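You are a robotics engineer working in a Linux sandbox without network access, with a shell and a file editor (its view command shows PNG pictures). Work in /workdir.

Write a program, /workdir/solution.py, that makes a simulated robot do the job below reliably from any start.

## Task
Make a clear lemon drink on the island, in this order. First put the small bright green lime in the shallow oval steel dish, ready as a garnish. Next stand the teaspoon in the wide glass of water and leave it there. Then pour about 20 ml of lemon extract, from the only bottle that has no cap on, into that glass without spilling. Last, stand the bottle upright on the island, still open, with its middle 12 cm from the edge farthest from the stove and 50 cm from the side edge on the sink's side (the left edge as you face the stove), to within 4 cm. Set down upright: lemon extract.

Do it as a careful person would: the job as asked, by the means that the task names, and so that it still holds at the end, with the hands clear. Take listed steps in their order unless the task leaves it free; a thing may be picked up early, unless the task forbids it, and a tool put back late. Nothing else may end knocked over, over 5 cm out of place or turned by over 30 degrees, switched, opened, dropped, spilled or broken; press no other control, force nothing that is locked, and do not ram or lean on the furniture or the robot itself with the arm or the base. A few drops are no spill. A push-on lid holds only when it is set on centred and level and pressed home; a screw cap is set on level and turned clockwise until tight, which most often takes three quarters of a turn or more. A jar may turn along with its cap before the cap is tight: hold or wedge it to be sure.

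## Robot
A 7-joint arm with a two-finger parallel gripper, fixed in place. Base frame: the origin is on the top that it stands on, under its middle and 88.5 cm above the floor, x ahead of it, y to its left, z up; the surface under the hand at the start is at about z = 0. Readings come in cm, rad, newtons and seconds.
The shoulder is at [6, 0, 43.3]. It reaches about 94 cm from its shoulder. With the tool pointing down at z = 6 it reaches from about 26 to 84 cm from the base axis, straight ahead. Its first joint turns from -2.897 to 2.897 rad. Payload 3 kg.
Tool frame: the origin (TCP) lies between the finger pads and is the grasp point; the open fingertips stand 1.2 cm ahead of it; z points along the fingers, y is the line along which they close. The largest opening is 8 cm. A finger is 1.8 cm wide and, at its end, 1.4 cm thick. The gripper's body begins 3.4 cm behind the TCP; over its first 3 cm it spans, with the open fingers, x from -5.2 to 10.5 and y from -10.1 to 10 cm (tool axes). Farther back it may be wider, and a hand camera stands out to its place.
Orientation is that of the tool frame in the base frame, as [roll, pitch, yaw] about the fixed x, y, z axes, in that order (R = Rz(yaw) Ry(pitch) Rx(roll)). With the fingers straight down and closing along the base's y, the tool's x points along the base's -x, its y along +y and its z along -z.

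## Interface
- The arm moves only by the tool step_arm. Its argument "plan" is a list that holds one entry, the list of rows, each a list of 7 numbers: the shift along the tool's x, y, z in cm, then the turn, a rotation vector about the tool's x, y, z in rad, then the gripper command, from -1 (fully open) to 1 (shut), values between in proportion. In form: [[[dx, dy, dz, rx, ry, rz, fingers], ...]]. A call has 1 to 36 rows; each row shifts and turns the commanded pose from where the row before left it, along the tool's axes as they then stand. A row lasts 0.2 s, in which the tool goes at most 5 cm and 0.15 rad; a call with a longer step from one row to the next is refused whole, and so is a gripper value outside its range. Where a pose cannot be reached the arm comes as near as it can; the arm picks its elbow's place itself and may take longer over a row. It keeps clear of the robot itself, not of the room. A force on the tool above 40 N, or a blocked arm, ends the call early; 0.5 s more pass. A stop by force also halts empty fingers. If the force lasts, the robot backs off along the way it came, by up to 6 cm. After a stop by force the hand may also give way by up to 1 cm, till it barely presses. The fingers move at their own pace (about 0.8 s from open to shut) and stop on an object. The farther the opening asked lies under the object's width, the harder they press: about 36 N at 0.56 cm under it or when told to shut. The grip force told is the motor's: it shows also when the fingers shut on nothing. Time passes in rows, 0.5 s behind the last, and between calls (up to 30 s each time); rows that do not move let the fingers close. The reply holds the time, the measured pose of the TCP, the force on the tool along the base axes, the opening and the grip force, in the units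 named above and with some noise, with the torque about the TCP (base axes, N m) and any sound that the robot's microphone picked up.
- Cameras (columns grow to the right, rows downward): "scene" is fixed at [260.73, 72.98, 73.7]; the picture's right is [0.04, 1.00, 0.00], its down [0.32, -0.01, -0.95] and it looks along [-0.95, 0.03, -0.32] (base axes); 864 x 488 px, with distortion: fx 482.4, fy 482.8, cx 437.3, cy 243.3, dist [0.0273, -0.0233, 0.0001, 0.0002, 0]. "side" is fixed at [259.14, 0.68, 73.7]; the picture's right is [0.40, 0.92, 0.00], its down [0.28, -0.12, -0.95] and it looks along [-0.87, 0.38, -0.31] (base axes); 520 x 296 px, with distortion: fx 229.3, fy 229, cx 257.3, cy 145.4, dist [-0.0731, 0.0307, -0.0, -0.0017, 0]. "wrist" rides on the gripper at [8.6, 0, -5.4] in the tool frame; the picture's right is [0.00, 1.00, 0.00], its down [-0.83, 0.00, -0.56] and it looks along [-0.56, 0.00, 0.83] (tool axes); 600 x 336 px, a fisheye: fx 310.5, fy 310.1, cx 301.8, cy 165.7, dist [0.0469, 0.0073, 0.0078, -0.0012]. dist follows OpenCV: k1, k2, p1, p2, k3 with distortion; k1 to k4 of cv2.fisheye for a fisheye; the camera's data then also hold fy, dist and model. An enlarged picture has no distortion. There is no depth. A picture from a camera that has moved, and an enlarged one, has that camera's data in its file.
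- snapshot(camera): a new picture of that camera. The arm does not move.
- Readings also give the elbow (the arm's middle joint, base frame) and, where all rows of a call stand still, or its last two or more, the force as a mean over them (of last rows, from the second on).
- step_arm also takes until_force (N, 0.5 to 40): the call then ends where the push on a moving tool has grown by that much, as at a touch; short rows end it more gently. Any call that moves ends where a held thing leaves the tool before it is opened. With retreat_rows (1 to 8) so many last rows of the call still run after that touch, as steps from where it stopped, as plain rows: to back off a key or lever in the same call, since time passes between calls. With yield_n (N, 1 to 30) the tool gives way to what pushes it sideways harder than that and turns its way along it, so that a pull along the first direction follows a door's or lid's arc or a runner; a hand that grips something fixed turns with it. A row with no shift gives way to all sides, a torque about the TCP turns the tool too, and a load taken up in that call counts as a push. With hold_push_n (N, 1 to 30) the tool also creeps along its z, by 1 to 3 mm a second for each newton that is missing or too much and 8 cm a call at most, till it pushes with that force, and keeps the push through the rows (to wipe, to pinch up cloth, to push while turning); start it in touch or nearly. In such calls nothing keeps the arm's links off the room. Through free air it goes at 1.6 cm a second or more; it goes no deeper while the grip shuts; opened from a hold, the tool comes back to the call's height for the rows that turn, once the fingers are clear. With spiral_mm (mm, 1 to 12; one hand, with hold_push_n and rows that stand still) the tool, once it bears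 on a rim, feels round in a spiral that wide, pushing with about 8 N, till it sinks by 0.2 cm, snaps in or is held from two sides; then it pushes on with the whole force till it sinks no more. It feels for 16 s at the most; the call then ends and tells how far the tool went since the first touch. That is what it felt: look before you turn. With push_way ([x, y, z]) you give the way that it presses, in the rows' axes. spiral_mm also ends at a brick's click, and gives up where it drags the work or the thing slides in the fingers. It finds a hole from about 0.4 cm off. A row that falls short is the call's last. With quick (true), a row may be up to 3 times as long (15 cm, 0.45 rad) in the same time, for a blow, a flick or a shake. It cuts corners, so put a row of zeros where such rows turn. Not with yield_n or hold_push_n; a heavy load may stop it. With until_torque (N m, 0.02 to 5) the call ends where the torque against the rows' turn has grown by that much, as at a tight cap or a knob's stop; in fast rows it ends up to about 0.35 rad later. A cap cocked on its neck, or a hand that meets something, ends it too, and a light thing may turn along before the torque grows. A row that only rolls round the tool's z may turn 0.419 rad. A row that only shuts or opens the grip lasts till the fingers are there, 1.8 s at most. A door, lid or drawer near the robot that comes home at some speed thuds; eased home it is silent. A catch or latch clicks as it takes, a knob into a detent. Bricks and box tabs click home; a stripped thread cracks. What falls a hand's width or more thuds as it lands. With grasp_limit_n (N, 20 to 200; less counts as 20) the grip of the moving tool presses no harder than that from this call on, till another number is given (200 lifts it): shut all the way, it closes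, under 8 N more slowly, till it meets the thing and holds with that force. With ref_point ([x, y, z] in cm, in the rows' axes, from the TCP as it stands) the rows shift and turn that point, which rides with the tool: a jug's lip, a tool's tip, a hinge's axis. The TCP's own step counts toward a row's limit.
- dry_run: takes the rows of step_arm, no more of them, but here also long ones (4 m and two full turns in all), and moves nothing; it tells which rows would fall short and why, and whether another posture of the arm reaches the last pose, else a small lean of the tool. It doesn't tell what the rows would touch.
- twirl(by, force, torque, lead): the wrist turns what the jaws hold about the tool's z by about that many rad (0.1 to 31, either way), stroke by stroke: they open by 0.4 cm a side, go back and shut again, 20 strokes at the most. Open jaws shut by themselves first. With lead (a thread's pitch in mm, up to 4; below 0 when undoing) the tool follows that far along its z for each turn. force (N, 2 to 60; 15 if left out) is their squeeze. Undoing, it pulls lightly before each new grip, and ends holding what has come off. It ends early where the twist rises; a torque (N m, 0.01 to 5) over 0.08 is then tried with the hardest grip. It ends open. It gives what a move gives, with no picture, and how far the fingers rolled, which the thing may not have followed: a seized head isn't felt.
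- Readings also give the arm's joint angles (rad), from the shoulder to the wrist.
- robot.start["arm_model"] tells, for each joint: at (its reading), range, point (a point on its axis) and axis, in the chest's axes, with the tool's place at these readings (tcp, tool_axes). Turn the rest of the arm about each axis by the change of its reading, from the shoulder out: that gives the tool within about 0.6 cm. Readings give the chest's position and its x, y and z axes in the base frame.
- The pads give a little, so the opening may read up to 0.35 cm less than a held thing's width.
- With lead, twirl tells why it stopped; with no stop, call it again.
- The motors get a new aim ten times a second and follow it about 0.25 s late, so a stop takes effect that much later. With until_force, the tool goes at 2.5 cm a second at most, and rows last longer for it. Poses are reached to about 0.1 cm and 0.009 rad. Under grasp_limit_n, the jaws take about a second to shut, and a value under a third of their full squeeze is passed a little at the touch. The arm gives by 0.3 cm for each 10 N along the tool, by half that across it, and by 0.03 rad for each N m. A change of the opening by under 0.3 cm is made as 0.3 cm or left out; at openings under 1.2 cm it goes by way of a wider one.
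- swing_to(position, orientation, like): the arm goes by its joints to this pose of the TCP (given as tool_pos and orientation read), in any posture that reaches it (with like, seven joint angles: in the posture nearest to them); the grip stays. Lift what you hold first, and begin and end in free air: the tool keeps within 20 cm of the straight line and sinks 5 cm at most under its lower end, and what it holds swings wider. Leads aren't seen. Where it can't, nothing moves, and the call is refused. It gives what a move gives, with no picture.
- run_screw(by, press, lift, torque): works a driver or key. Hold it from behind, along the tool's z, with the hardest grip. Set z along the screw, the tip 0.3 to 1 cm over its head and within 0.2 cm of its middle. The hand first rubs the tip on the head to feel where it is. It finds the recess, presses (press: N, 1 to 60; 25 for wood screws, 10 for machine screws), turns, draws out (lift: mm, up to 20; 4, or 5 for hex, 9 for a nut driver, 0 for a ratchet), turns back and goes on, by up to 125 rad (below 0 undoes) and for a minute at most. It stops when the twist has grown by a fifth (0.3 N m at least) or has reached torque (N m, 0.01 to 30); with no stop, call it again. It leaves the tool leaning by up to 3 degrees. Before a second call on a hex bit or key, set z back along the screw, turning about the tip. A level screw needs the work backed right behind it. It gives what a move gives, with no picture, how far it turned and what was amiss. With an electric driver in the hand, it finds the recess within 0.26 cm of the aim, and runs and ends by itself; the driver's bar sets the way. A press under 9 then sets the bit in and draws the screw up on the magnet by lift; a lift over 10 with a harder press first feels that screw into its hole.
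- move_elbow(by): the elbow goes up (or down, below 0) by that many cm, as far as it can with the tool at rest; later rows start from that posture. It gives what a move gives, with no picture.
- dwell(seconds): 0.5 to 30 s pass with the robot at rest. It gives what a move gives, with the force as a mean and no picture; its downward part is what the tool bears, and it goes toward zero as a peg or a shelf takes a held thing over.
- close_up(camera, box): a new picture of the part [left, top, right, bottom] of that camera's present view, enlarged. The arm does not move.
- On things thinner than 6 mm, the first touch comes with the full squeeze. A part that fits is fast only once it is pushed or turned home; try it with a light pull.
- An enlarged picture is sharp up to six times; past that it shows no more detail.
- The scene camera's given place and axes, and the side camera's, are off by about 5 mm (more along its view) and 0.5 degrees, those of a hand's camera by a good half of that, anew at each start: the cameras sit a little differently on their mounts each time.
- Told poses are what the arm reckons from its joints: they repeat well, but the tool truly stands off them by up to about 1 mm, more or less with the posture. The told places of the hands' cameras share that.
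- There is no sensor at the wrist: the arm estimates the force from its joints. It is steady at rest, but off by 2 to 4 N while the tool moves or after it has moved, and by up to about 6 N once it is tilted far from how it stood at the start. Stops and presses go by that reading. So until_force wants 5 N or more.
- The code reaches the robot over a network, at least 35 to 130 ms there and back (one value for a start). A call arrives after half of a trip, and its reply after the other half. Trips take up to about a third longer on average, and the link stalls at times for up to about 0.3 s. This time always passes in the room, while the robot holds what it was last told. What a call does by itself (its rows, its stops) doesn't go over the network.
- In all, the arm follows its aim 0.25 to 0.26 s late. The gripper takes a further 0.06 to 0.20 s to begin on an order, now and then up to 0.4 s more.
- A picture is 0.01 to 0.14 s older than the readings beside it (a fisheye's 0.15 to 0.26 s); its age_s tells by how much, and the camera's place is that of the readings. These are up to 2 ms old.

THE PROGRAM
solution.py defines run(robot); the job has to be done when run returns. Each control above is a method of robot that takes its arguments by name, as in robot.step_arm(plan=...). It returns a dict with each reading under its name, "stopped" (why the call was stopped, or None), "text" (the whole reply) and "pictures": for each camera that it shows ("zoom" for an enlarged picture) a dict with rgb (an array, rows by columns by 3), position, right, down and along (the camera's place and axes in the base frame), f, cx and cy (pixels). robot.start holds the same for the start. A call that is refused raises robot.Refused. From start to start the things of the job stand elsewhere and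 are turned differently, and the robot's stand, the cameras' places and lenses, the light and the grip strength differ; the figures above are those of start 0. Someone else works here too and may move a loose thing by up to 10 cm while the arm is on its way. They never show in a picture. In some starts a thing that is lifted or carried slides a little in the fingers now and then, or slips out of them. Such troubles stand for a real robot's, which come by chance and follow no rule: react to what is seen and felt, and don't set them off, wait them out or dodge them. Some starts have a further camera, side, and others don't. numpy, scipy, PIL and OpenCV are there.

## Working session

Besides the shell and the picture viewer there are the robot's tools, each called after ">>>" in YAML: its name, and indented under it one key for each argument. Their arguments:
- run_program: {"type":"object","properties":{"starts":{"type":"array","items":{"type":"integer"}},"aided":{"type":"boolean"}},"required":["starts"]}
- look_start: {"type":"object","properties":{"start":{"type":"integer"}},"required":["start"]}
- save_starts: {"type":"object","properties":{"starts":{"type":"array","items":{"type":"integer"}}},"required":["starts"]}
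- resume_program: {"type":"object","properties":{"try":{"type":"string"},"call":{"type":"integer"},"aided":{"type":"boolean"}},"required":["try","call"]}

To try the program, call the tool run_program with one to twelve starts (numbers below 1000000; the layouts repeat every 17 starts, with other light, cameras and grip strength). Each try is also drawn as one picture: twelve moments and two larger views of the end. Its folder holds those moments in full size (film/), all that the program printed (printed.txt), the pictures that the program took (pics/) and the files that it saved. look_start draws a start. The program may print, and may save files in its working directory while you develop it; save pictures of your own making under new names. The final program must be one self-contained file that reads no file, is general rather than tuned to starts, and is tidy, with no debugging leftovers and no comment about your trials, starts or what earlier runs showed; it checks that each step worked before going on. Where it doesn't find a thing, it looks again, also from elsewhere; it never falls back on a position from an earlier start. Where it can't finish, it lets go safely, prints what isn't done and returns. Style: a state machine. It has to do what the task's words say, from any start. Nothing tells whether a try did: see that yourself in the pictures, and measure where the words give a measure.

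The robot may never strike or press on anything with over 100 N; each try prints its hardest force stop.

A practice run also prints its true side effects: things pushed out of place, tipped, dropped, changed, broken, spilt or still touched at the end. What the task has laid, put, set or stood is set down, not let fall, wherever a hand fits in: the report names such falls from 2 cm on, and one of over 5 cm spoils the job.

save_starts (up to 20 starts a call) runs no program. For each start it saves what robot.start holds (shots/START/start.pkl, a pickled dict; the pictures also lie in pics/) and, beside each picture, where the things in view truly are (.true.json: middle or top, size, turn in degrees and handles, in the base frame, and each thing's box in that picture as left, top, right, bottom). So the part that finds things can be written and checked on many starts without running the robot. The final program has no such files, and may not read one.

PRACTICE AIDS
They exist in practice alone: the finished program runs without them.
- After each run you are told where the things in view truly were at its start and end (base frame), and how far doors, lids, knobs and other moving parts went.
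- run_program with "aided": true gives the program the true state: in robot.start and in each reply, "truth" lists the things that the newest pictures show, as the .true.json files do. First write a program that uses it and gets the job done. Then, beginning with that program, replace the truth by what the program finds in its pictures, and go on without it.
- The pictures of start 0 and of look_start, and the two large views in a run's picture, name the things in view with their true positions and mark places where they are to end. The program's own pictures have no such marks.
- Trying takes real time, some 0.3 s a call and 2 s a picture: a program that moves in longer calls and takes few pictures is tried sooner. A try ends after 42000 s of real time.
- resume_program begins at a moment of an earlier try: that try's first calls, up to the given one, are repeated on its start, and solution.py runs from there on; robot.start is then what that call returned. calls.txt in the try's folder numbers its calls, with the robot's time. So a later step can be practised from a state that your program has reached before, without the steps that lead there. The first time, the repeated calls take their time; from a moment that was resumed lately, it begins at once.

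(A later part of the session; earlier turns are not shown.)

```bash
cd /workdir && wc -l src/* && cat build.sh lg.sh
```

```text
  136 src/a_head.py
  174 src/b_arm.py
  562 src/c_see.py
  186 src/d_plan.py
  552 src/e_job.py
   95 src/z_debug.py
 1705 total
#!/bin/bash
cd /workdir; cat src/a_head.py src/b_arm.py src/c_see.py src/d_plan.py src/e_job.py > solution.py
cp solution.py dev/sol.py
if [ -n "$1" ]; then cat src/z_debug.py >> solution.py; fi
if [ -n "$2" ]; then cat $2 >> solution.py; fi
python3 -m py_compile solution.py
#!/bin/bash
# lg.sh N [grep pattern]: logs of run number N
for d in /workdir/runs/$(printf %03d $1)_start*; do echo "#### $d"; grep -E "${2:-.}" $d/log.txt | cut -c1-${W:-170}; done
```

```bash
cd /workdir && cat src/a_head.py src/b_arm.py
```

```text
"""Makes a lemon drink: lime into the dish, spoon into the glass, 20 ml of extract, bottle set down.

Everything is found with the wrist camera. Lengths are in cm and angles in rad, in the base frame.
"""
import itertools
import math
from collections import Counter, namedtuple

import cv2
import numpy as np
from scipy import ndimage
from scipy.optimize import least_squares
from scipy.spatial.transform import Rotation

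# What the task asks for.
DOSE_ML = 20.0
GOAL_FROM_SIDE, GOAL_FROM_FAR, GOAL_TOLERANCE = 50.0, 12.0, 4.0

# Shapes of the things.
LIME_AXES, LIME_HEIGHT = (2.95, 2.4), 4.6
DISH_AXES, DISH_HEIGHT, DISH_FLOOR = (6.7, 4.55), 1.8, 0.4
SPOON_LENGTH = 14.0
GLASS_RADIUS, GLASS_HEIGHT, GLASS_FLOOR = 3.88, 9.2, 0.9
BOTTLE_RADIUS, BOTTLE_SHOULDER, BOTTLE_HEIGHT = 2.4, 7.4, 10.7
NECK_RADIUS, NECK_START, LABEL = 1.15, 9.05, (1.6, 5.85)
CAP_RADIUS, CAP_HEIGHT = 1.45, 1.4
SMALL_GLASS_RADIUS, SMALL_GLASS_HEIGHT = 2.25, 5.6
TALLEST = 12.0

# Balls (x, y, z, radius) that cover a thing as it rests on the top; the spoon's bowl lies along x.
BALLS = {
    "lime": np.array([(0, 0, LIME_HEIGHT / 2, 2.7)]),
    "spoon": np.array([(x, 0, z, radius) for x, z, radius in (
        (-6.3, 0.2, 0.7), (-4.8, 0.2, 0.7), (-3.2, 0.45, 0.7), (-1.6, 0.75, 0.7), (0.0, 1.0, 0.7),
        (1.6, 1.25, 0.7), (3.6, 0.8, 1.4), (5.2, 0.8, 1.4), (6.2, 0.9, 0.8))]),
    "bottle": np.array([(1.7 * math.cos(a), 1.7 * math.sin(a), 0.7, 0.8) for a in np.arange(8) * math.pi / 4]
                       + [(0, 0, z, radius) for z, radius in (
                           (2.4, 2.45), (4.5, 2.45), (6.6, 2.45), (8.3, 1.7), (9.8, 1.4))])}

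# The hand, in the tool frame.
CAMERA_PLACE = np.array([8.6, 0.0, -5.4])
CAMERA_AXIS = np.array([-0.56, 0.0, 0.83])
FULL_OPENING = 8.0

UP = np.array([0.0, 0.0, 1.0])


class Trouble(Exception):
    """A step did not go as planned; the message tells how."""


class LooseGrip(Trouble):
    """What the hand holds has to be set down and taken anew."""


# ---------------------------------------------------------------- geometry

def rotation(vector):
    return Rotation.from_rotvec(vector).as_matrix()


def rotation_vector(matrix):
    return Rotation.from_matrix(matrix).as_rotvec()


def bearing(angle):
    return np.array([math.cos(angle), math.sin(angle), 0.0])


def point(xy, z):
    return np.array([xy[0], xy[1], z], float)


def wrap(angle):
    return (angle + math.pi) % (2 * math.pi) - math.pi


def degrees(start, stop, step):
    return np.radians(np.arange(start, stop, step))


def tool_frame(heading, pitch):
    """Fingers along the heading and pitch below level, closing level, the camera on top."""
    z = bearing(heading) * math.cos(pitch) - UP * math.sin(pitch)
    x = bearing(heading) * math.sin(pitch) + UP * math.cos(pitch)
    return np.column_stack([x, np.cross(z, x), z])


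def heading_of(R):
    return math.atan2(R[1, 1], R[0, 1]) + math.pi / 2


def pitch_of(R):
    return math.atan2(-R[2, 2], R[:, 2] @ bearing(heading_of(R)))


def circle(centre, radius, z, angles):
    radius, z = np.asarray(radius)[..., None], np.asarray(z)[..., None]
    return np.stack(np.broadcast_arrays(centre[0] + radius * np.cos(angles),
                                        centre[1] + radius * np.sin(angles), z), -1)


def lattice(*axes):
    return np.stack(np.meshgrid(*axes), -1).reshape(-1, len(axes))


def box(low, high):
    return lattice(*zip(low, high))


# A straight move to place p and orientation R; twist says which way round the vertical it turns.
Leg = namedtuple("Leg", "p R twist", defaults=(0.0,))


def sweep(start, leg, step, turn, eased=False):
    """Poses along a leg, at most step cm and turn rad apart."""
    rest = rotation_vector(rotation(-leg.twist * UP) @ leg.R @ start.R.T)
    angle = math.hypot(abs(leg.twist) + abs(rest[2]), np.linalg.norm(rest[:2]))
    count = max(np.linalg.norm(leg.p - start.p) / step, angle / turn)
    count = max(1, math.ceil(count * (1.3 if eased else 1)))
    t = np.arange(1, count + 1)[:, None] / count
    if eased:
        t = 0.4 * t + 0.6 * t * t * (3 - 2 * t)
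    return start.p + t * (leg.p - start.p), rotation(t * leg.twist * UP) @ rotation(t * rest) @ start.R


def trace(start, legs, step, turn, eased=False):
    parts = [sweep(a, b, step, turn, eased) for a, b in zip([start, *legs], legs)]
    return np.concatenate([p for p, _ in parts]), np.concatenate([r for _, r in parts])


def aimed(R, target, distance):
    """The tool place from which the camera faces the target at that distance."""
    return target - R @ (CAMERA_PLACE + distance * CAMERA_AXIS)


# ---------------------------------------------------------------- the arm

class Kinematics:
    """Forward and inverse kinematics for many postures at once."""

    def __init__(self, start):
        model, chest = start["arm_model"], np.array(start["chest position"])
        self.zero = np.array(model["at"])
        self.low, self.high = np.array(model["range"]).T
        self.points = np.array(model["point"]) + chest
        self.axes = np.array(model["axis"]) / np.linalg.norm(model["axis"], axis=1)[:, None]
        self.tcp = np.array(model["tcp"]) + chest
        self.tool = Rotation.from_matrix(np.array(model["tool_axes"]).T).as_matrix()
        self.shoulder = self.points[0]

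    def forward(self, q):
        """Tool places and orientations, and each joint's point and axis."""
        R, t = np.tile(np.eye(3), (len(q), 1, 1)), np.zeros((len(q), 3))
        points, axes = [], []
        for j, (origin, axis) in enumerate(zip(self.points, self.axes)):
            points.append(R @ origin + t)
            axes.append(R @ axis)
            R = R @ rotation((q[:, j, None] - self.zero[j]) * axis)
            t = points[-1] - R @ origin
        return R @ self.tcp + t, R @ self.tool, np.stack(points, 1), np.stack(axes, 1)

    def solve(self, q, p, R, rounds, relax=0.0):
        """Postures near q for the poses, their misses in cm, and their Jacobians."""
        for done in range(rounds + 1):
            tcp, tool, points, axes = self.forward(q)
            error = np.hstack([(p - tcp) / 30, rotation_vector(R @ tool.transpose(0, 2, 1))])
            Jt = np.concatenate([np.cross(axes, tcp[:, None] - points) / 30, axes], 2)
            J = Jt.transpose(0, 2, 1)
            if done == rounds:
                return q, 30 * np.linalg.norm(error, axis=1), J
            inverse = Jt @ np.linalg.inv(J @ Jt + 1e-3 * np.eye(6))
            wish = -relax * ((2 * q - self.low - self.high) / (self.high - self.low)) ** 5
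            wish[:, 2] -= 0.5 * relax * q[:, 2]
            step = wish + (inverse @ (error[..., None] - J @ wish[..., None]))[..., 0]
            step *= np.minimum(1, 0.4 / (np.abs(step).max(1, keepdims=True) + 1e-9))
            q = np.clip(q + step, self.low, self.high)

    def too_far(self, p, R):
        """Whether the wrist of that tool pose lies beyond the stretched arm."""
        wrist, shoulder = (self.points[5] - self.tcp) @ self.tool, (self.shoulder - p) @ R
        span = np.linalg.norm(self.points[[1, 5]] - self.points[3], axis=1).sum()
        return math.hypot(math.hypot(*shoulder[:2]) - math.hypot(*wrist[:2]), shoulder[2] - wrist[2]) > span

    def strain(self, q, J):
        """A cost for coming near a joint's limit or a singular posture."""
        margin = np.minimum(q - self.low, self.high - q).min(1)
        agility = np.linalg.svd(J, compute_uv=False)[:, -1]
        return 12 * np.maximum(0.35 - margin, 0) + 25 * np.maximum(0.2 - agility, 0)

    def natural(self, p, R):
        """An easy elbow-up posture for each pose."""
        azimuth = np.arctan2(*(p - self.shoulder).T[1::-1])
        wrists = list(itertools.product((-1.5, 0.0, 1.5), (-2.4, 0.6)))
        seeds = np.array([[a, 0.5, 0, 1.9, q5, 0.9, q7] for a in azimuth for q5, q7 in wrists])
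        n = len(wrists)
        q, miss, J = self.solve(seeds, np.repeat(p, n, 0), np.repeat(R, n, 0), 30, relax=0.2)
        cost = 20 * miss + self.strain(q, J) + np.abs(q[:, 2]) + 0.2 * np.abs(q[:, 4])
        return q.reshape(-1, n, 7)[np.arange(len(p)), cost.reshape(-1, n).argmin(1)]


class Load(namedtuple("Load", "name width p R")):
    """What the hand holds: its name, its width, and its own frame within the tool frame."""

    @classmethod
    def taken(cls, name, width, tool, seen):
        """A thing on the top, centred by the fingers. Its x axis lies along the tool's heading or against it."""
        heading = heading_of(tool.R)
        if name == "spoon" and math.cos(seen.angle - heading) < 0:
            heading += math.pi
        return cls(name, width, (point(seen.xy, 0) - tool.p) @ tool.R * [1, 0, 1], tool.R.T @ rotation(heading * UP))

    def frame(self, tool):
        return Leg(tool.p + tool.R @ self.p, tool.R @ self.R)

    @property
    def balls(self):
        balls = BALLS[self.name]
        return np.column_stack([self.p + balls[:, :3] @ self.R.T, balls[:, 3]])

    def put(self, own, place, R):
        """The tool pose that turns the thing to R and brings its own point to the place."""
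        tool = R @ self.R.T
        return Leg(place - R @ own - tool @ self.p, tool)


class Arm:
    """Moves the tool and keeps the latest readings."""

    def __init__(self, robot):
        self.robot = robot
        self.kinematics = Kinematics(robot.start)
        self.grip = -1.0
        self.load = None
        self.mount_error = np.zeros(6)
        self.note(robot.start)

    def note(self, reply):
        self.pose = Leg(np.array(reply["tool_pos"], float),
                        Rotation.from_euler("xyz", reply["orientation"]).as_matrix())
        self.joints = np.array(reply["joint angles"], float)
        self.opening = reply["opening"]
        if self.load and self.opening < 0.5 * self.load.width:
            name, self.load = self.load.name, None
            raise Trouble(f"the {name} slipped out of the fingers")
        return reply

    def rows(self, places, frames):
        before = np.concatenate([[self.pose.R], frames[:-1]]).transpose(0, 2, 1)
        shifts = (before @ np.diff(places, axis=0, prepend=[self.pose.p])[..., None])[..., 0]
        return np.column_stack([shifts, rotation_vector(before @ frames),
                                np.full(len(places), self.grip)]).tolist()

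    def follow(self, places, frames, **options):
        """Runs through the poses; gives the reason if the robot stops early."""
        for first in range(0, len(places), 36):
            part = slice(first, first + 36)
            reply = self.note(self.robot.step_arm(plan=[self.rows(places[part], frames[part])], **options))
            if reply["stopped"]:
                return reply["stopped"]
            if np.linalg.norm(self.pose.p - places[part][-1]) > 1.0:
                return "the arm fell short"
        return None

    def move(self, legs, pace=1.0):
        """A move through free air."""
        stopped = self.follow(*trace(self.pose, legs, 4.2 * pace, 0.13 * pace, eased=True))
        if stopped:
            raise Trouble(stopped)

    def feel(self, leg, step):
        """A move in small steps that ends at a touch; gives how far short of the leg's end it stopped."""
        self.follow(*sweep(self.pose, leg, step, 0.02), until_force=7.0)
        return float(np.linalg.norm(self.pose.p - leg.p))

    def swing(self, leg, posture):
        angles = Rotation.from_matrix(leg.R).as_euler("xyz")
        reply = self.note(self.robot.swing_to(position=leg.p.tolist(), orientation=angles.tolist(),
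                                              like=posture.tolist()))
        if reply["stopped"]:
            raise Trouble(reply["stopped"])

    def reaches(self, legs):
        """Asks the robot whether it can run the legs from where it stands."""
        for coarse in (1, 1.5, 2.5, 4, 8):
            places, frames = trace(self.pose, legs, 6.0 * coarse, 0.25 * coarse)
            if len(places) <= 36:
                break
        return "every row is in reach" in self.robot.dry_run(plan=[self.rows(places, frames)])["text"]

    def fingers(self, width, **options):
        self.grip = float(np.clip(1 - 2 * width / FULL_OPENING, -1, 1))
        self.note(self.robot.step_arm(plan=[[[0, 0, 0, 0, 0, 0, self.grip]] * 2], **options))

    def wait(self, seconds):
        self.note(self.robot.dwell(seconds=seconds))

    def look(self, settle=0.5, at_load=False):
        """A wrist picture with the fingers masked out, and also the load unless it is to be looked at."""
        self.wait(settle)
        cam = remounted(self.robot.snapshot(camera="wrist")["pictures"]["wrist"], self.mount_error)
        half = self.opening / 2
        hidden = [box(low, high) * [1, side, 1] for side in (-1, 1) for low, high in (
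            ((-1.2, half - 0.2, -1.2), (1.1, half + 1.6, 1.4)), ((-1.3, half + 0.2, -3.4), (1.2, half + 2.8, -0.8)))]
        if self.load and not at_load:
            shell = Rotation.create_group("I").apply(np.ones(3) / math.sqrt(3))
            hidden += [ball[:3] + ball[3] * shell for ball in self.load.balls]
        return View(cam, [self.pose.p + points @ self.pose.R.T for points in hidden])
```

```bash
cd /workdir && cat src/c_see.py
```

```text
# ---------------------------------------------------------------- seeing

def project(cam, points):
    """Pixels of base-frame points in a fisheye or an enlarged (pinhole) picture."""
    d = np.asarray(points, float) - cam["position"]
    x, y, z = d @ cam["right"], d @ cam["down"], d @ cam["along"]
    if cam.get("model") == "fisheye":
        r = np.hypot(x, y) + 1e-9
        t = np.arctan2(r, z)
        k, t2 = cam["dist"], np.minimum(t * t, 2.0)
        scale = t * (1 + t2 * (k[0] + t2 * (k[1] + t2 * (k[2] + t2 * k[3])))) / r
    else:
        scale = 1 / np.maximum(z, 1e-3)
    return np.stack([cam["cx"] + cam["f"] * x * scale,
                     cam["cy"] + cam.get("fy", cam["f"]) * y * scale], -1)


def pixel_rays(cam):
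    """Base-frame direction of every pixel of a fisheye picture."""
    height, width = cam["rgb"].shape[:2]
    x, y = np.meshgrid((np.arange(width) - cam["cx"]) / cam["f"],
                       (np.arange(height) - cam["cy"]) / cam["fy"])
    r = np.hypot(x, y) + 1e-9
    t = np.linspace(0, 1.4, 200)
    k = cam["dist"]
    t = np.interp(r, t * (1 + k[0] * t**2 + k[1] * t**4 + k[2] * t**6 + k[3] * t**8), t)
    side = np.sin(t) / r
    return np.stack([x * side, y * side, np.cos(t)], -1) @ camera_axes(cam).T


def camera_axes(cam):
    return np.column_stack([cam["right"], cam["down"], cam["along"]])


def remounted(cam, error):
    """The camera's data, shifted and turned by an error given in its own axes."""
    right, down, along = (camera_axes(cam) @ rotation(error[3:])).T
    return dict(cam, position=cam["position"] + camera_axes(cam) @ error[:3], right=right, down=down, along=along)


def lookup(image, pixels):
    """Bilinear samples of an image; zero outside it."""
    flat = np.asarray(pixels, np.float32).reshape(-1, 2)
    padded = np.pad(flat, ((0, -len(flat) % 1024), (0, 0))).reshape(-1, 1024, 2)
    values = cv2.remap(image, padded, None, cv2.INTER_LINEAR)
    return values.reshape(-1)[:len(flat)].reshape(np.shape(pixels)[:-1])


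def blur(image, sigma):
    return cv2.GaussianBlur(np.asarray(image, np.float32), (0, 0), sigma)


def ramp(values, low, high):
    return np.clip((values - low) / (high - low), 0, 1).astype(np.float32)


class Grid:
    """A regular raster over a rectangle of the base frame; rows run along y."""

    def __init__(self, low, high, cell):
        self.low, self.cell = np.array(low, float), cell
        self.x, self.y = np.meshgrid(np.arange(low[0], high[0], cell),
                                     np.arange(low[1], high[1], cell))
        self.free = np.ones(self.x.shape, bool)

    @classmethod
    def around(cls, centre, half, cell):
        return cls(np.array(centre[:2]) - half, np.array(centre[:2]) + half, cell)

    def at(self, z):
        return np.stack([self.x, self.y, np.full_like(self.x, z)], -1)

    def near(self, xy, radius):
        return np.hypot(self.x - xy[0], self.y - xy[1]) < radius

    def kernel_axes(self, half):
        n = int(half / self.cell) + 1
        return np.meshgrid(np.arange(-n, n + 1) * self.cell, np.arange(-n, n + 1) * self.cell)

    def peak(self, score):
        i = np.unravel_index(np.argmax(np.where(self.free, score, -1)), score.shape)
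        return np.array([self.x[i], self.y[i]]), float(score[i])


class Island:
    """The corner between the edge farthest from the stove and the edge on the sink's side."""

    def __init__(self, corner, turn):
        self.corner = np.array(corner, float)
        self.axes = np.array([[math.cos(turn), math.sin(turn)], [-math.sin(turn), math.cos(turn)]])

    def place(self, from_side, from_far):
        return self.corner + np.array([from_side, from_far]) @ self.axes

    def inset(self, points):
        """How far points lie inside the two edges."""
        return ((np.asarray(points)[..., :2] - self.corner) @ self.axes.T).min(-1)


class View:
    """A wrist picture, with maps of what in it differs from the bare wooden top."""

    def __init__(self, cam, hidden):
        self.cam = cam
        self.edges = None
        logs = np.log(blur(cam["rgb"], 0.7) + 4)
        self.light = logs[..., 1].copy()
        self.red = logs[..., 0] - logs[..., 1]
        self.yellow = logs[..., 1] - logs[..., 2]
        self.clear = np.ones(self.light.shape, np.float32)
        for points in hidden:
            outline = cv2.convexHull(np.round(project(cam, points)).astype(np.int32))
            cv2.fillConvexPoly(self.clear, outline, 0)
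        self.clear = cv2.erode(self.clear, np.ones((9, 9), np.uint8), borderValue=0)

    def compare_with_wood(self, island):
        rays = pixel_rays(self.cam)
        origin = self.cam["position"]
        reach = origin[2] / np.maximum(-rays[..., 2], 1e-3)
        inset = island.inset(origin + rays * reach[..., None])
        on_top = (self.clear > 0) & (inset > 0.7) & (reach < 90)
        wood = on_top & (self.red > 0) & (self.yellow > 0.12) & (self.yellow < 0.6)
        if wood.sum() < 500:
            wood = self.clear > 0
        wood &= self.light >= np.percentile(self.light[wood], 45)
        self.wood_light = np.median(self.light[wood])
        self.redder = self.red - np.median(self.red[wood])
        self.yellower = self.yellow - np.median(self.yellow[wood])
        self.tint = np.hypot((blur(self.redder, 0.8) - 0.25 * blur(self.yellower, 0.8)) / 0.05,
                             blur(self.yellower, 0.8) / 0.15)
        wood = on_top & (self.tint < 0.8)
        wood &= self.light > np.percentile(self.light[self.clear > 0], 90) - 0.75
        spread = 2.0 * self.cam["f"] / origin[2]
        for slack in (0.03, 0.06, 0.09, None):
            level = sum(weight * blur(self.light * wood, spread * k) for k, weight in ((1, 1), (3, 0.02)))
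            level /= sum(weight * blur(wood, spread * k) for k, weight in ((1, 1), (3, 0.02))) + 1e-6
            if slack:
                wood = on_top & (self.tint < 0.8) & (self.light > level - slack) & (level > 1)
        level = np.where(level > 1, level, self.wood_light)
        unlike_wood = ramp(np.abs(level - self.light), 0.1, 0.3)
        unlike_floor = ramp(self.light - level, -0.75, -0.55)
        unlike = np.minimum(np.where(inset > -0.8, unlike_wood, 1), np.where(inset < 0.8, unlike_floor, 1))
        self.stuff = np.maximum(unlike, ramp(self.tint, 0.8, 1.6) * (inset > 0) + ramp(self.tint, 1.4, 2.2) * (inset <= 0))
        self.board = ramp(self.redder, 0.03, 0.08) * ramp(self.redder, 0.6, 0.45) * ramp(self.yellower, 0.25, 0.15)
        self.green = ramp(-self.redder, 0.14, 0.24) * ramp(self.yellower, 0.15, 0.35)
        self.grey = ramp(-self.yellower, 0.07, 0.17) * ramp(-self.redder, -0.02, 0.03)
        self.steel_or_not = np.maximum(self.grey, ramp(level - self.light, 0.4, 0.7)) - 0.5
        return self

    def read(self, name, points):
        return lookup(getattr(self, name), project(self.cam, points))


def find_mount_error(views):
    """The camera's error on its mount that makes the rays to the same spots in different views meet."""
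    sift, matcher = cv2.SIFT_create(1500, contrastThreshold=0.01), cv2.BFMatcher()
    spots, pairs = [], []
    for view in views:
        keys, marks = sift.detectAndCompute(cv2.cvtColor(view.cam["rgb"], cv2.COLOR_RGB2GRAY), np.uint8(view.clear))
        if len(keys) > 1:
            axes, pixels = camera_axes(view.cam), cv2.KeyPoint_convert(keys) - 0.25
            rays = np.stack([lookup(np.float32(part), pixels) for part in np.moveaxis(pixel_rays(view.cam) @ axes, 2, 0)], 1)
            spots.append((marks, [np.column_stack([axes, view.cam["position"], ray]) for ray in rays]))
    for (marks, rays), (other_marks, other_rays) in itertools.combinations(spots, 2):
        pairs += [(rays[best.queryIdx], other_rays[best.trainIdx])
                  for best, second in matcher.knnMatch(marks, other_marks, k=2) if best.distance < 0.75 * second.distance]
    axes, places, rays = np.split(np.reshape(pairs, (-1, 2, 3, 5)), [3, 4], -1)

    def misses(error):
        """By what angle each pair of rays misses, and at what height."""
        (p, q), (a, b) = (np.moveaxis(part[..., 0], 1, 0) for part in (
            places + axes @ error[:3, None], axes @ rotation(error[3:]) @ rays))
        ranges = np.linalg.solve(np.stack([a, -b, np.cross(a, b)], -1), (q - p)[..., None])[..., 0].T
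        return ranges[2] * np.linalg.norm(np.cross(a, b), axis=1) / np.hypot(*ranges[:2]), p[:, 2] + ranges[0] * a[:, 2]

    error = np.zeros(6)
    angles, heights = misses(error)
    likely = (np.abs(angles) < 0.06) & (heights > -3) & (heights < TALLEST + 3)
    if likely.sum() < 60:
        raise Trouble("too little shows to check the camera's mount by")
    usual = np.repeat([0.5, 0.007], 3)
    for slack in (0.013, 0.005, 0.002):
        error = least_squares(lambda e: np.append(misses(e)[0][likely], 0.001 * e / usual), error,
                              x_scale=usual, loss="cauchy", f_scale=slack).x
    return error


def blend(views, name, points):
    """Mean of a map over the views that show the points; less where only one of several does."""
    total = weight = 0
    for view in views:
        pixels = project(view.cam, points)
        seen = lookup(view.clear, pixels)
        total = total + seen * lookup(getattr(view, name), pixels)
        weight = weight + seen
    return (total / np.maximum(weight, min(2, len(views)))).astype(np.float32)


def correlate(image, kernel):
    return cv2.filter2D(np.asarray(image, np.float32), -1, np.asarray(kernel, np.float32),
                        borderType=cv2.BORDER_CONSTANT)


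def contrast_kernel(inside, outside):
    return inside / inside.sum() - outside / outside.sum()


def match_turned(grid, image, kernels_at, half, angles):
    """Best place, turn and score of templates that are drawn along their own x axis and must all fit."""
    x, y = grid.kernel_axes(half)
    best = (None, 0.0, -np.inf)
    for angle in angles:
        c, s = math.cos(angle), math.sin(angle)
        kernels = kernels_at(c * x + s * y, c * y - s * x)
        xy, score = grid.peak(np.min([correlate(image, kernel) for kernel in kernels], 0))
        if score > best[2]:
            best = (xy, float(angle), score)
    return best


def find_island(views):
    """Fits the two edges where bright wood gives way to the floor."""
    def edge(points, inward):
        total = weight = 0
        for view in views:
            inner, outer = points + 0.35 * inward, points - 0.35 * inward
            beyond = points - 2.0 * inward
            seen = view.read("clear", inner) * view.read("clear", beyond) > 0.99
            drop = np.minimum(view.read("light", inner) - view.read("light", outer),
                              view.read("light", inner) - view.read("light", beyond))
            wooden = view.read("yellow", inner) > 0.12
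            total = total + (np.clip(drop, 0, 0.8) * seen * wooden).sum(-1)
            weight = weight + seen.sum(-1)
        return total / (weight + 10)

    def line(offsets, along, run, inward):
        return offsets[:, None, None] * inward + along[None, :, None] * run

    best = (0, None)
    for turn in degrees(-4, 4.1, 0.5):
        run, inward = rotation([0, 0, turn]).T[:2]
        offsets = np.arange(-100, -30, 0.2)
        scores = edge(line(offsets, np.arange(-5, 60, 1.0), run, inward), inward)
        if scores.max() > best[0]:
            best = (scores.max(), (turn, offsets[scores.argmax()]))
    if best[0] < 0.25:
        return None
    turn, far = best[1]
    run, inward = rotation([0, 0, turn]).T[:2]
    offsets = np.arange(-45, 0, 0.2)
    scores = edge(line(offsets, far + np.arange(2, 28, 0.5), inward, run), run)
    if scores.max() < 0.25:
        return None
    return Island((offsets[scores.argmax()] * run + far * inward)[:2], turn)


Sighting = namedtuple("Sighting", "xy angle score")


def lime_kernels(x, y):
    r = np.hypot(x / 2.8, y / 2.35)
    return [contrast_kernel(ramp(r, 1.05, 0.9), (r > 1.05) & (r < 1.5))]


def find_lime(views, grid):
    green = blend(views, "green", grid.at(LIME_HEIGHT / 2))
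    return Sighting(*match_turned(grid, green, lime_kernels, 4.5, degrees(0, 180, 15)))


def dish_kernels(x, y):
    r = np.hypot(x / DISH_AXES[0], y / DISH_AXES[1])
    return [contrast_kernel((r < 1) & (r > 0.55), (r > 1.02) & (r < 1.3))]


def find_dish(views, grid):
    """Grey steel, or the lime that covers it."""
    steel = np.maximum(*(blend(views, name, grid.at(DISH_HEIGHT - 0.3)) for name in ("grey", "green")))
    return Sighting(*match_turned(grid, steel, dish_kernels, 9, degrees(0, 180, 10)))


def spoon_kernels(x, y):
    """The bowl and the handle against what lies to their left, and against what lies to their right."""
    bowl = (np.hypot((x - 4.8) / 2.25, y / 1.4) - 1) * 1.5
    handle = np.hypot(x - np.clip(x, -6.6, 3), y) - 0.35
    gap = np.minimum(bowl, handle)
    beside = [(gap > 0.35) & (gap < 1.5) & (side * y >= 0) for side in (-1, 1)]
    return [contrast_kernel(ramp(bowl, 0.1, -0.1), strip & (x > 2)) / 2
            + contrast_kernel(ramp(handle, 0.1, -0.1) * (x < 2), strip & (x <= 2)) / 2 for strip in beside]


def find_spoon(views, grid):
    """The angle points from the handle to the bowl."""
    steel = blend(views, "steel_or_not", grid.at(0.7))
    _, angle, _ = match_turned(grid, steel, spoon_kernels, 9, degrees(0, 360, 5))
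    return Sighting(*match_turned(grid, steel, spoon_kernels, 9, angle + degrees(-4, 5, 1)))


def ring_evidence(view, grid, z, radius):
    """How well edges in the view follow a level circle round each cell, and how much of it shows."""
    points = grid.at(z)
    seen = cv2.erode(view.read("clear", points), np.ones((5, 5), np.uint8)) > 0.99
    energy = strength = 0
    for name, gain in (("light", 1.0), ("yellow", 1.5)):
        dy, dx = np.gradient(blur(view.read(name, points), 0.7) * gain, grid.cell)
        energy = energy + (dx + 1j * dy) ** 2
        strength = strength + dx * dx + dy * dy
    energy = energy * seen / (strength + 0.3 ** 2)
    x, y = grid.kernel_axes(radius + 0.6)
    ring = np.exp(-0.5 * ((np.hypot(x, y) - radius) / 0.18) ** 2)
    ring /= ring.sum()
    double = 2 * np.arctan2(y, x)
    fit = correlate(energy.real, ring * np.cos(double)) + correlate(energy.imag, ring * np.sin(double))
    return fit, correlate(seen, ring)


def find_glass(views, grid, radius=GLASS_RADIUS, height=GLASS_HEIGHT):
    """A round rim with nothing coloured inside it."""
    fits, shown = zip(*(ring_evidence(view, grid, height - 0.1, radius - 0.12) for view in views))
    score = sum(fits) / np.maximum(sum(shown), 0.7 if len(views) == 1 else 1.5)
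    disc = np.hypot(*grid.kernel_axes(radius)) < radius - 0.4
    hue = correlate(ramp(blend(views, "tint", grid.at(height)), 1.5, 2.5), disc / disc.sum())
    xy, score = grid.peak(score * (1 - hue))
    return Sighting(xy, 0.0, score)


def edge_evidence(view, curves):
    """How well edges in the view run along curves (..., points, 3), and how much of them shows."""
    if view.edges is None:
        energy = strength = 0
        for image in (view.light, 1.5 * view.yellow):
            dy, dx = np.gradient(blur(image, 1.2))
            energy = energy + (dx + 1j * dy) ** 2
            strength = strength + dx * dx + dy * dy
        energy = energy / (strength + 0.018 ** 2)
        view.edges = [blur(part, 1.0) for part in (energy.real, energy.imag)]
    pixels = project(view.cam, curves)
    along = np.gradient(pixels, axis=-2)
    double = 2 * np.arctan2(along[..., 1], along[..., 0])
    seen = lookup(view.clear, pixels)
    fit = -lookup(view.edges[0], pixels) * np.cos(double) - lookup(view.edges[1], pixels) * np.sin(double)
    return (fit * seen).mean(-1), seen.mean(-1)


def bottle_evidence(view, places):
    """How well an upright bottle at each place (..., 3) fits the edges in a view, and how much of it shows."""
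    away = places - view.cam["position"]
    distance = np.linalg.norm(away[..., :2], axis=-1, keepdims=True)
    toward = np.arctan2(-away[..., 1], -away[..., 0])[..., None]

    def curve(radius, z, angle):
        radius, z, angle = np.broadcast_arrays(radius, z, toward + angle)
        return places[..., None, :] + np.stack([radius * np.cos(angle), radius * np.sin(angle), z], -1)

    flank = np.arccos(np.minimum(BOTTLE_RADIUS / np.maximum(distance, 1e-3), 1))
    aslant = min(1.0, float(distance.mean()) / 10)
    parts = [(weight * aslant, curve(radius, heights, side * flank)) for side in (-1, 1) for weight, radius, heights in (
        (1.0, BOTTLE_RADIUS - 0.05, np.linspace(0.6, BOTTLE_SHOULDER, 12)),
        (0.3, NECK_RADIUS - 0.08, np.linspace(NECK_START, BOTTLE_HEIGHT, 4)))]
    parts += [(0.4, curve(BOTTLE_RADIUS, z, np.linspace(-1.1, 1.1, 9))) for z in (0.3, *LABEL)]
    parts.append((0.5, curve(NECK_RADIUS - 0.1, BOTTLE_HEIGHT, degrees(0, 360, 30))))
    return sum(weight * np.array(edge_evidence(view, points)) for weight, points in parts) / sum(w for w, _ in parts)


def find_bottle_outline(views, xy, half=3.0):
    """The best fit of a bottle's outline near xy."""
    for half, cell in ((half, 0.25), (0.3, 0.06)):
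        grid = Grid.around(xy, half, cell)
        fit, shown = sum(bottle_evidence(view, grid.at(0.0)) for view in views)
        xy, score = grid.peak(fit / np.maximum(shown, 0.7 if len(views) == 1 else 2.0))
    return Sighting(xy, 0.0, score)


def bottle_outlines(views, grid):
    """The fit of a bottle's outline to each thing of about a bottle's width."""
    r = np.hypot(*grid.kernel_axes(4.0))
    body = np.mean([blend(views, "stuff", grid.at(z)) for z in (1.5, 3.0, 4.5)], 0)
    blobs = correlate(body, contrast_kernel(ramp(r, 2.45, 2.25), (r > 2.7) & (r < 3.9)))
    for _ in range(14):
        xy, _ = grid.peak(blobs)
        blobs[grid.near(xy, 4.0)] = -1
        yield find_bottle_outline(views, xy, 2.0)


def find_bottle(views, grid):
    """Of all that has a bottle's outline, the one whose top is as see-through as it is without a cap."""
    found = []
    for seen in bottle_outlines(views, grid):
        top = circle(seen.xy, [0.4, 0.9], BOTTLE_HEIGHT, degrees(0, 360, 45))
        cap = ramp(blend(views, "tint", top), 1.0, 2.0).mean()
        cap = max(cap, ramp(blend(views, "tint", top * [1, 1, 0.15]), 1.6, 2.6).mean())
        found.append(seen._replace(score=seen.score * (1 - cap)))
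    return max(found, key=lambda seen: seen.score)


def handle_line(xy, angle, lean, along):
    """Points of a spoon that leans on the glass's rim towards the angle, counted from the rim."""
    rest = point(xy, GLASS_HEIGHT) + (GLASS_RADIUS - 0.4) * bearing(angle)
    return rest + np.asarray(along)[:, None] * (math.sin(lean) * bearing(angle) + math.cos(lean) * UP)


def find_standing_spoon(views, xy):
    """The handle that sticks out of the glass; the angle is the way it leans."""
    best = Sighting(xy, 0.0, -np.inf)
    for angle, lean in itertools.product(degrees(0, 360, 2), degrees(22, 40, 4)):
        line = handle_line(xy, angle, lean, np.linspace(0.6, 3.2, 10))
        aside = 0.95 * bearing(angle + math.pi / 2)
        on, left, right = blend(views, "stuff", np.array([line, line + aside, line - aside]))
        score = float(np.mean(on - (left + right) / 2))
        if score > best.score:
            best = Sighting(xy, angle, score)
    return best


# Each thing's finder, and the least score at which it counts as seen.
FINDERS = {"lime": (find_lime, 0.45), "dish": (find_dish, 0.35), "spoon": (find_spoon, 0.48),
           "glass": (find_glass, 0.14), "bottle": (find_bottle, 0.28)}
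HANDLE_SHOWS = 0.42


def find_things(views, grid):
    """All five things. The harder ones are sought only where the easier ones are not."""
    things = {}

    def seek(name):
        finder, least = FINDERS[name]
        things[name] = finder(views, grid)
        if things[name].score < least:
            raise Trouble(f"the {name} does not show")

    for names in (("lime", "dish", "glass"), ("bottle",)):
        for name in names:
            seek(name)
        for name in names:
            grid.free &= ~grid.near(things[name].xy, 5.0)
    handle = find_standing_spoon(views, things["glass"].xy)
    if handle.score > HANDLE_SHOWS:
        things["standing spoon"] = handle
    else:
        seek("spoon")
    return things


def water_radius(z):
    return 3.0 + 0.07 * z


def water_between(low, high):
    return math.pi * water_radius((low + high) / 2) ** 2 * (high - low)


def hue_across(view, middles, radii, profile, sigma):
    """How well the hue across level circles follows a profile of (offset, weight)."""
    hue = blur(2 * view.red + view.yellow, sigma)
    total, seen = 0, True
    for offset, weight in profile:
        ring = circle(middles.T[:2, :, None], radii + offset, middles[:, 2], degrees(0, 360, 2))
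        pixels = project(view.cam, ring)
        total, seen = total + weight * lookup(hue, pixels), seen & (lookup(view.clear, pixels) > 0.99)
    return (np.clip(total, -0.1, 0.4) * seen).sum(-1) / np.maximum(seen.sum(-1), 90)


def find_water(view, xy, error=0.0):
    """From close above: the middle of the water's surface, in a view that overstates heights by the error."""
    middle = point(xy, 6.7 + error)
    for half, cell, width in ((1.5, 0.15, 0.14), (0.24, 0.04, 0.05), (0.06, 0.01, 0.04), (0.016, 0.004, 0.04)):
        middles = middle + lattice(*[np.arange(-half, half + cell / 2, cell)] * 3)
        radii = water_radius(middles[:, 2] - error)
        scores = hue_across(view, middles, radii, ((-width, -1), (width, 1)), 25 * width)
        middle = middles[scores.argmax()]
    if scores.max() < 0.08 or np.linalg.norm(middle[:2] - xy) > 1.3:
        raise Trouble("the water does not show below the bottle")
    return middle - error * UP


def height_error(view, xy):
    """By how much the view overstates the height of the glass's rim."""
    errors = np.arange(-1.3, 1.3, 0.01)
    middles = point(xy, GLASS_HEIGHT - 0.1) + errors[:, None] * UP
    profile = ((-0.17, 0.5), (-0.06, -0.5), (0.06, -0.5), (0.17, 0.5))
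    scores = hue_across(view, middles, np.array(GLASS_RADIUS - 0.115), profile, 1.5)
    if scores.max() < 0.05:
        raise Trouble("the glass's rim does not show")
    return errors[scores.argmax()]


def outline_fit(view, frame, curves, shifts):
    """How well curves, given in a frame, fit the edges in the view at each shift."""
    fit, shown = np.mean([edge_evidence(view, frame.p + (curve + shifts[:, None]) @ frame.R.T)
                          for curve in curves], 0)
    return fit / np.maximum(shown, 0.5)


def glass_stands_at(view, xy):
    """From close beside it: whether the glass's rim and flanks are at xy."""
    away = view.cam["position"][:2] - xy
    heights = np.linspace(3.0, GLASS_HEIGHT - 0.3, 20)
    radii = water_radius(heights) + 0.22
    curves = [circle((0, 0), GLASS_RADIUS - 0.1, GLASS_HEIGHT - 0.1, degrees(0, 360, 10))]
    for side in (-1, 1):
        angles = math.atan2(away[1], away[0]) + side * np.arccos(np.minimum(radii / np.linalg.norm(away), 1))
        curves.append(np.column_stack([radii * np.cos(angles), radii * np.sin(angles), heights]))
    shifts = lattice(*[np.arange(-1.2, 1.21, 0.08)] * 2, np.arange(-0.75, 0.76, 0.15))
    return outline_fit(view, Leg(point(xy, 0), np.eye(3)), curves, shifts).max() > 0.45


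def has_slid(view, name, frame):
    """Whether the held spoon or bottle clearly shows elsewhere than in the frame where it was taken."""
    angles = degrees(0, 360, 12)
    if name == "spoon":
        x, y = np.cos(angles), np.sin(angles)
        curves, least, margin = [np.column_stack([4.75 + 2.25 * x, 1.42 * y, 1.15 - 0.2 * x])], 0.42, 0.2
    else:
        curves, least, margin = [circle((0, 0), radius - wall, z, angles) for wall in (0, 0.21) for radius, z in (
            (NECK_RADIUS, BOTTLE_HEIGHT), (NECK_RADIUS, NECK_START), (BOTTLE_RADIUS, BOTTLE_SHOULDER - 0.07))], 0, 0.05
    shifts = lattice(np.arange(-1.0, 1.21, 0.05), np.arange(-0.6, 0.61, 0.05), np.arange(-3.5, 1.11, 0.15))
    scores = outline_fit(view, frame, curves, shifts)
    in_place = scores[shifts[:, 2] > (-1.5 if name == "spoon" else -0.9)].max()
    return in_place < max(least, scores.max() - margin)


def same_grip(before, after):
    """Whether the edges of the held thing, which the views mask out, lie alike in both."""
    slopes = [np.array(np.gradient(blur(view.light, 1.5))) * (1 - view.clear) for view in (before, after)]
    a, b = (slope / (np.hypot(*slope) + 0.01) for slope in slopes)
    return np.sum(a * b) > 0.45 * np.linalg.norm(a) * np.linalg.norm(b)


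def height_map(views, grid, known):
    """Tops of the other things on the island, from their outlines. Known ones are left out."""
    masks = []
    for view in views:
        mask = view.clear.copy()
        for x, y, radius, top in known:
            shell = circle((x, y), radius + 0.5, [0.0, top], degrees(0, 360, 30)).reshape(-1, 3)
            if ((shell - view.cam["position"]) @ view.cam["along"]).min() > 0:
                cv2.fillConvexPoly(mask, cv2.convexHull(np.round(project(view.cam, shell)).astype(np.int32)), 0)
        masks.append(mask)
    heights = np.zeros(grid.x.shape, np.float32)
    feet = np.zeros(grid.x.shape, bool)
    for z in np.arange(0.75, TALLEST, 0.5):
        least, count = np.ones_like(heights), 0
        for view, mask in zip(views, masks):
            pixels = project(view.cam, grid.at(z))
            seen = lookup(mask, pixels) > 0.99
            solid = lookup(view.stuff, pixels) * (1 - (z > 3.0) * lookup(view.board, pixels))
            least = np.where(seen, np.minimum(least, solid), least)
            count = count + seen
        layer = np.uint8(blur(least * (count >= 2), 0.7) > 0.5)
        layer = cv2.morphologyEx(layer, cv2.MORPH_OPEN, np.ones((3, 3), np.uint8)) > 0
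        heights[layer] = z + 0.25
        feet |= layer & (z < 4.5)
    return heights * ndimage.binary_dilation(feet, iterations=3)


def flatten_caps(heights, cell):
    """Outlines seen from above overstate low things: a patch as small as a loose cap gets a cap's height."""
    labels, count = ndimage.label(heights)
    small = np.bincount(labels.ravel()) * cell ** 2 < 14
    low = ndimage.maximum(heights, labels, np.arange(count + 1)) < 9.5
    return np.where((small & low)[labels], np.minimum(heights, CAP_HEIGHT), heights)
```

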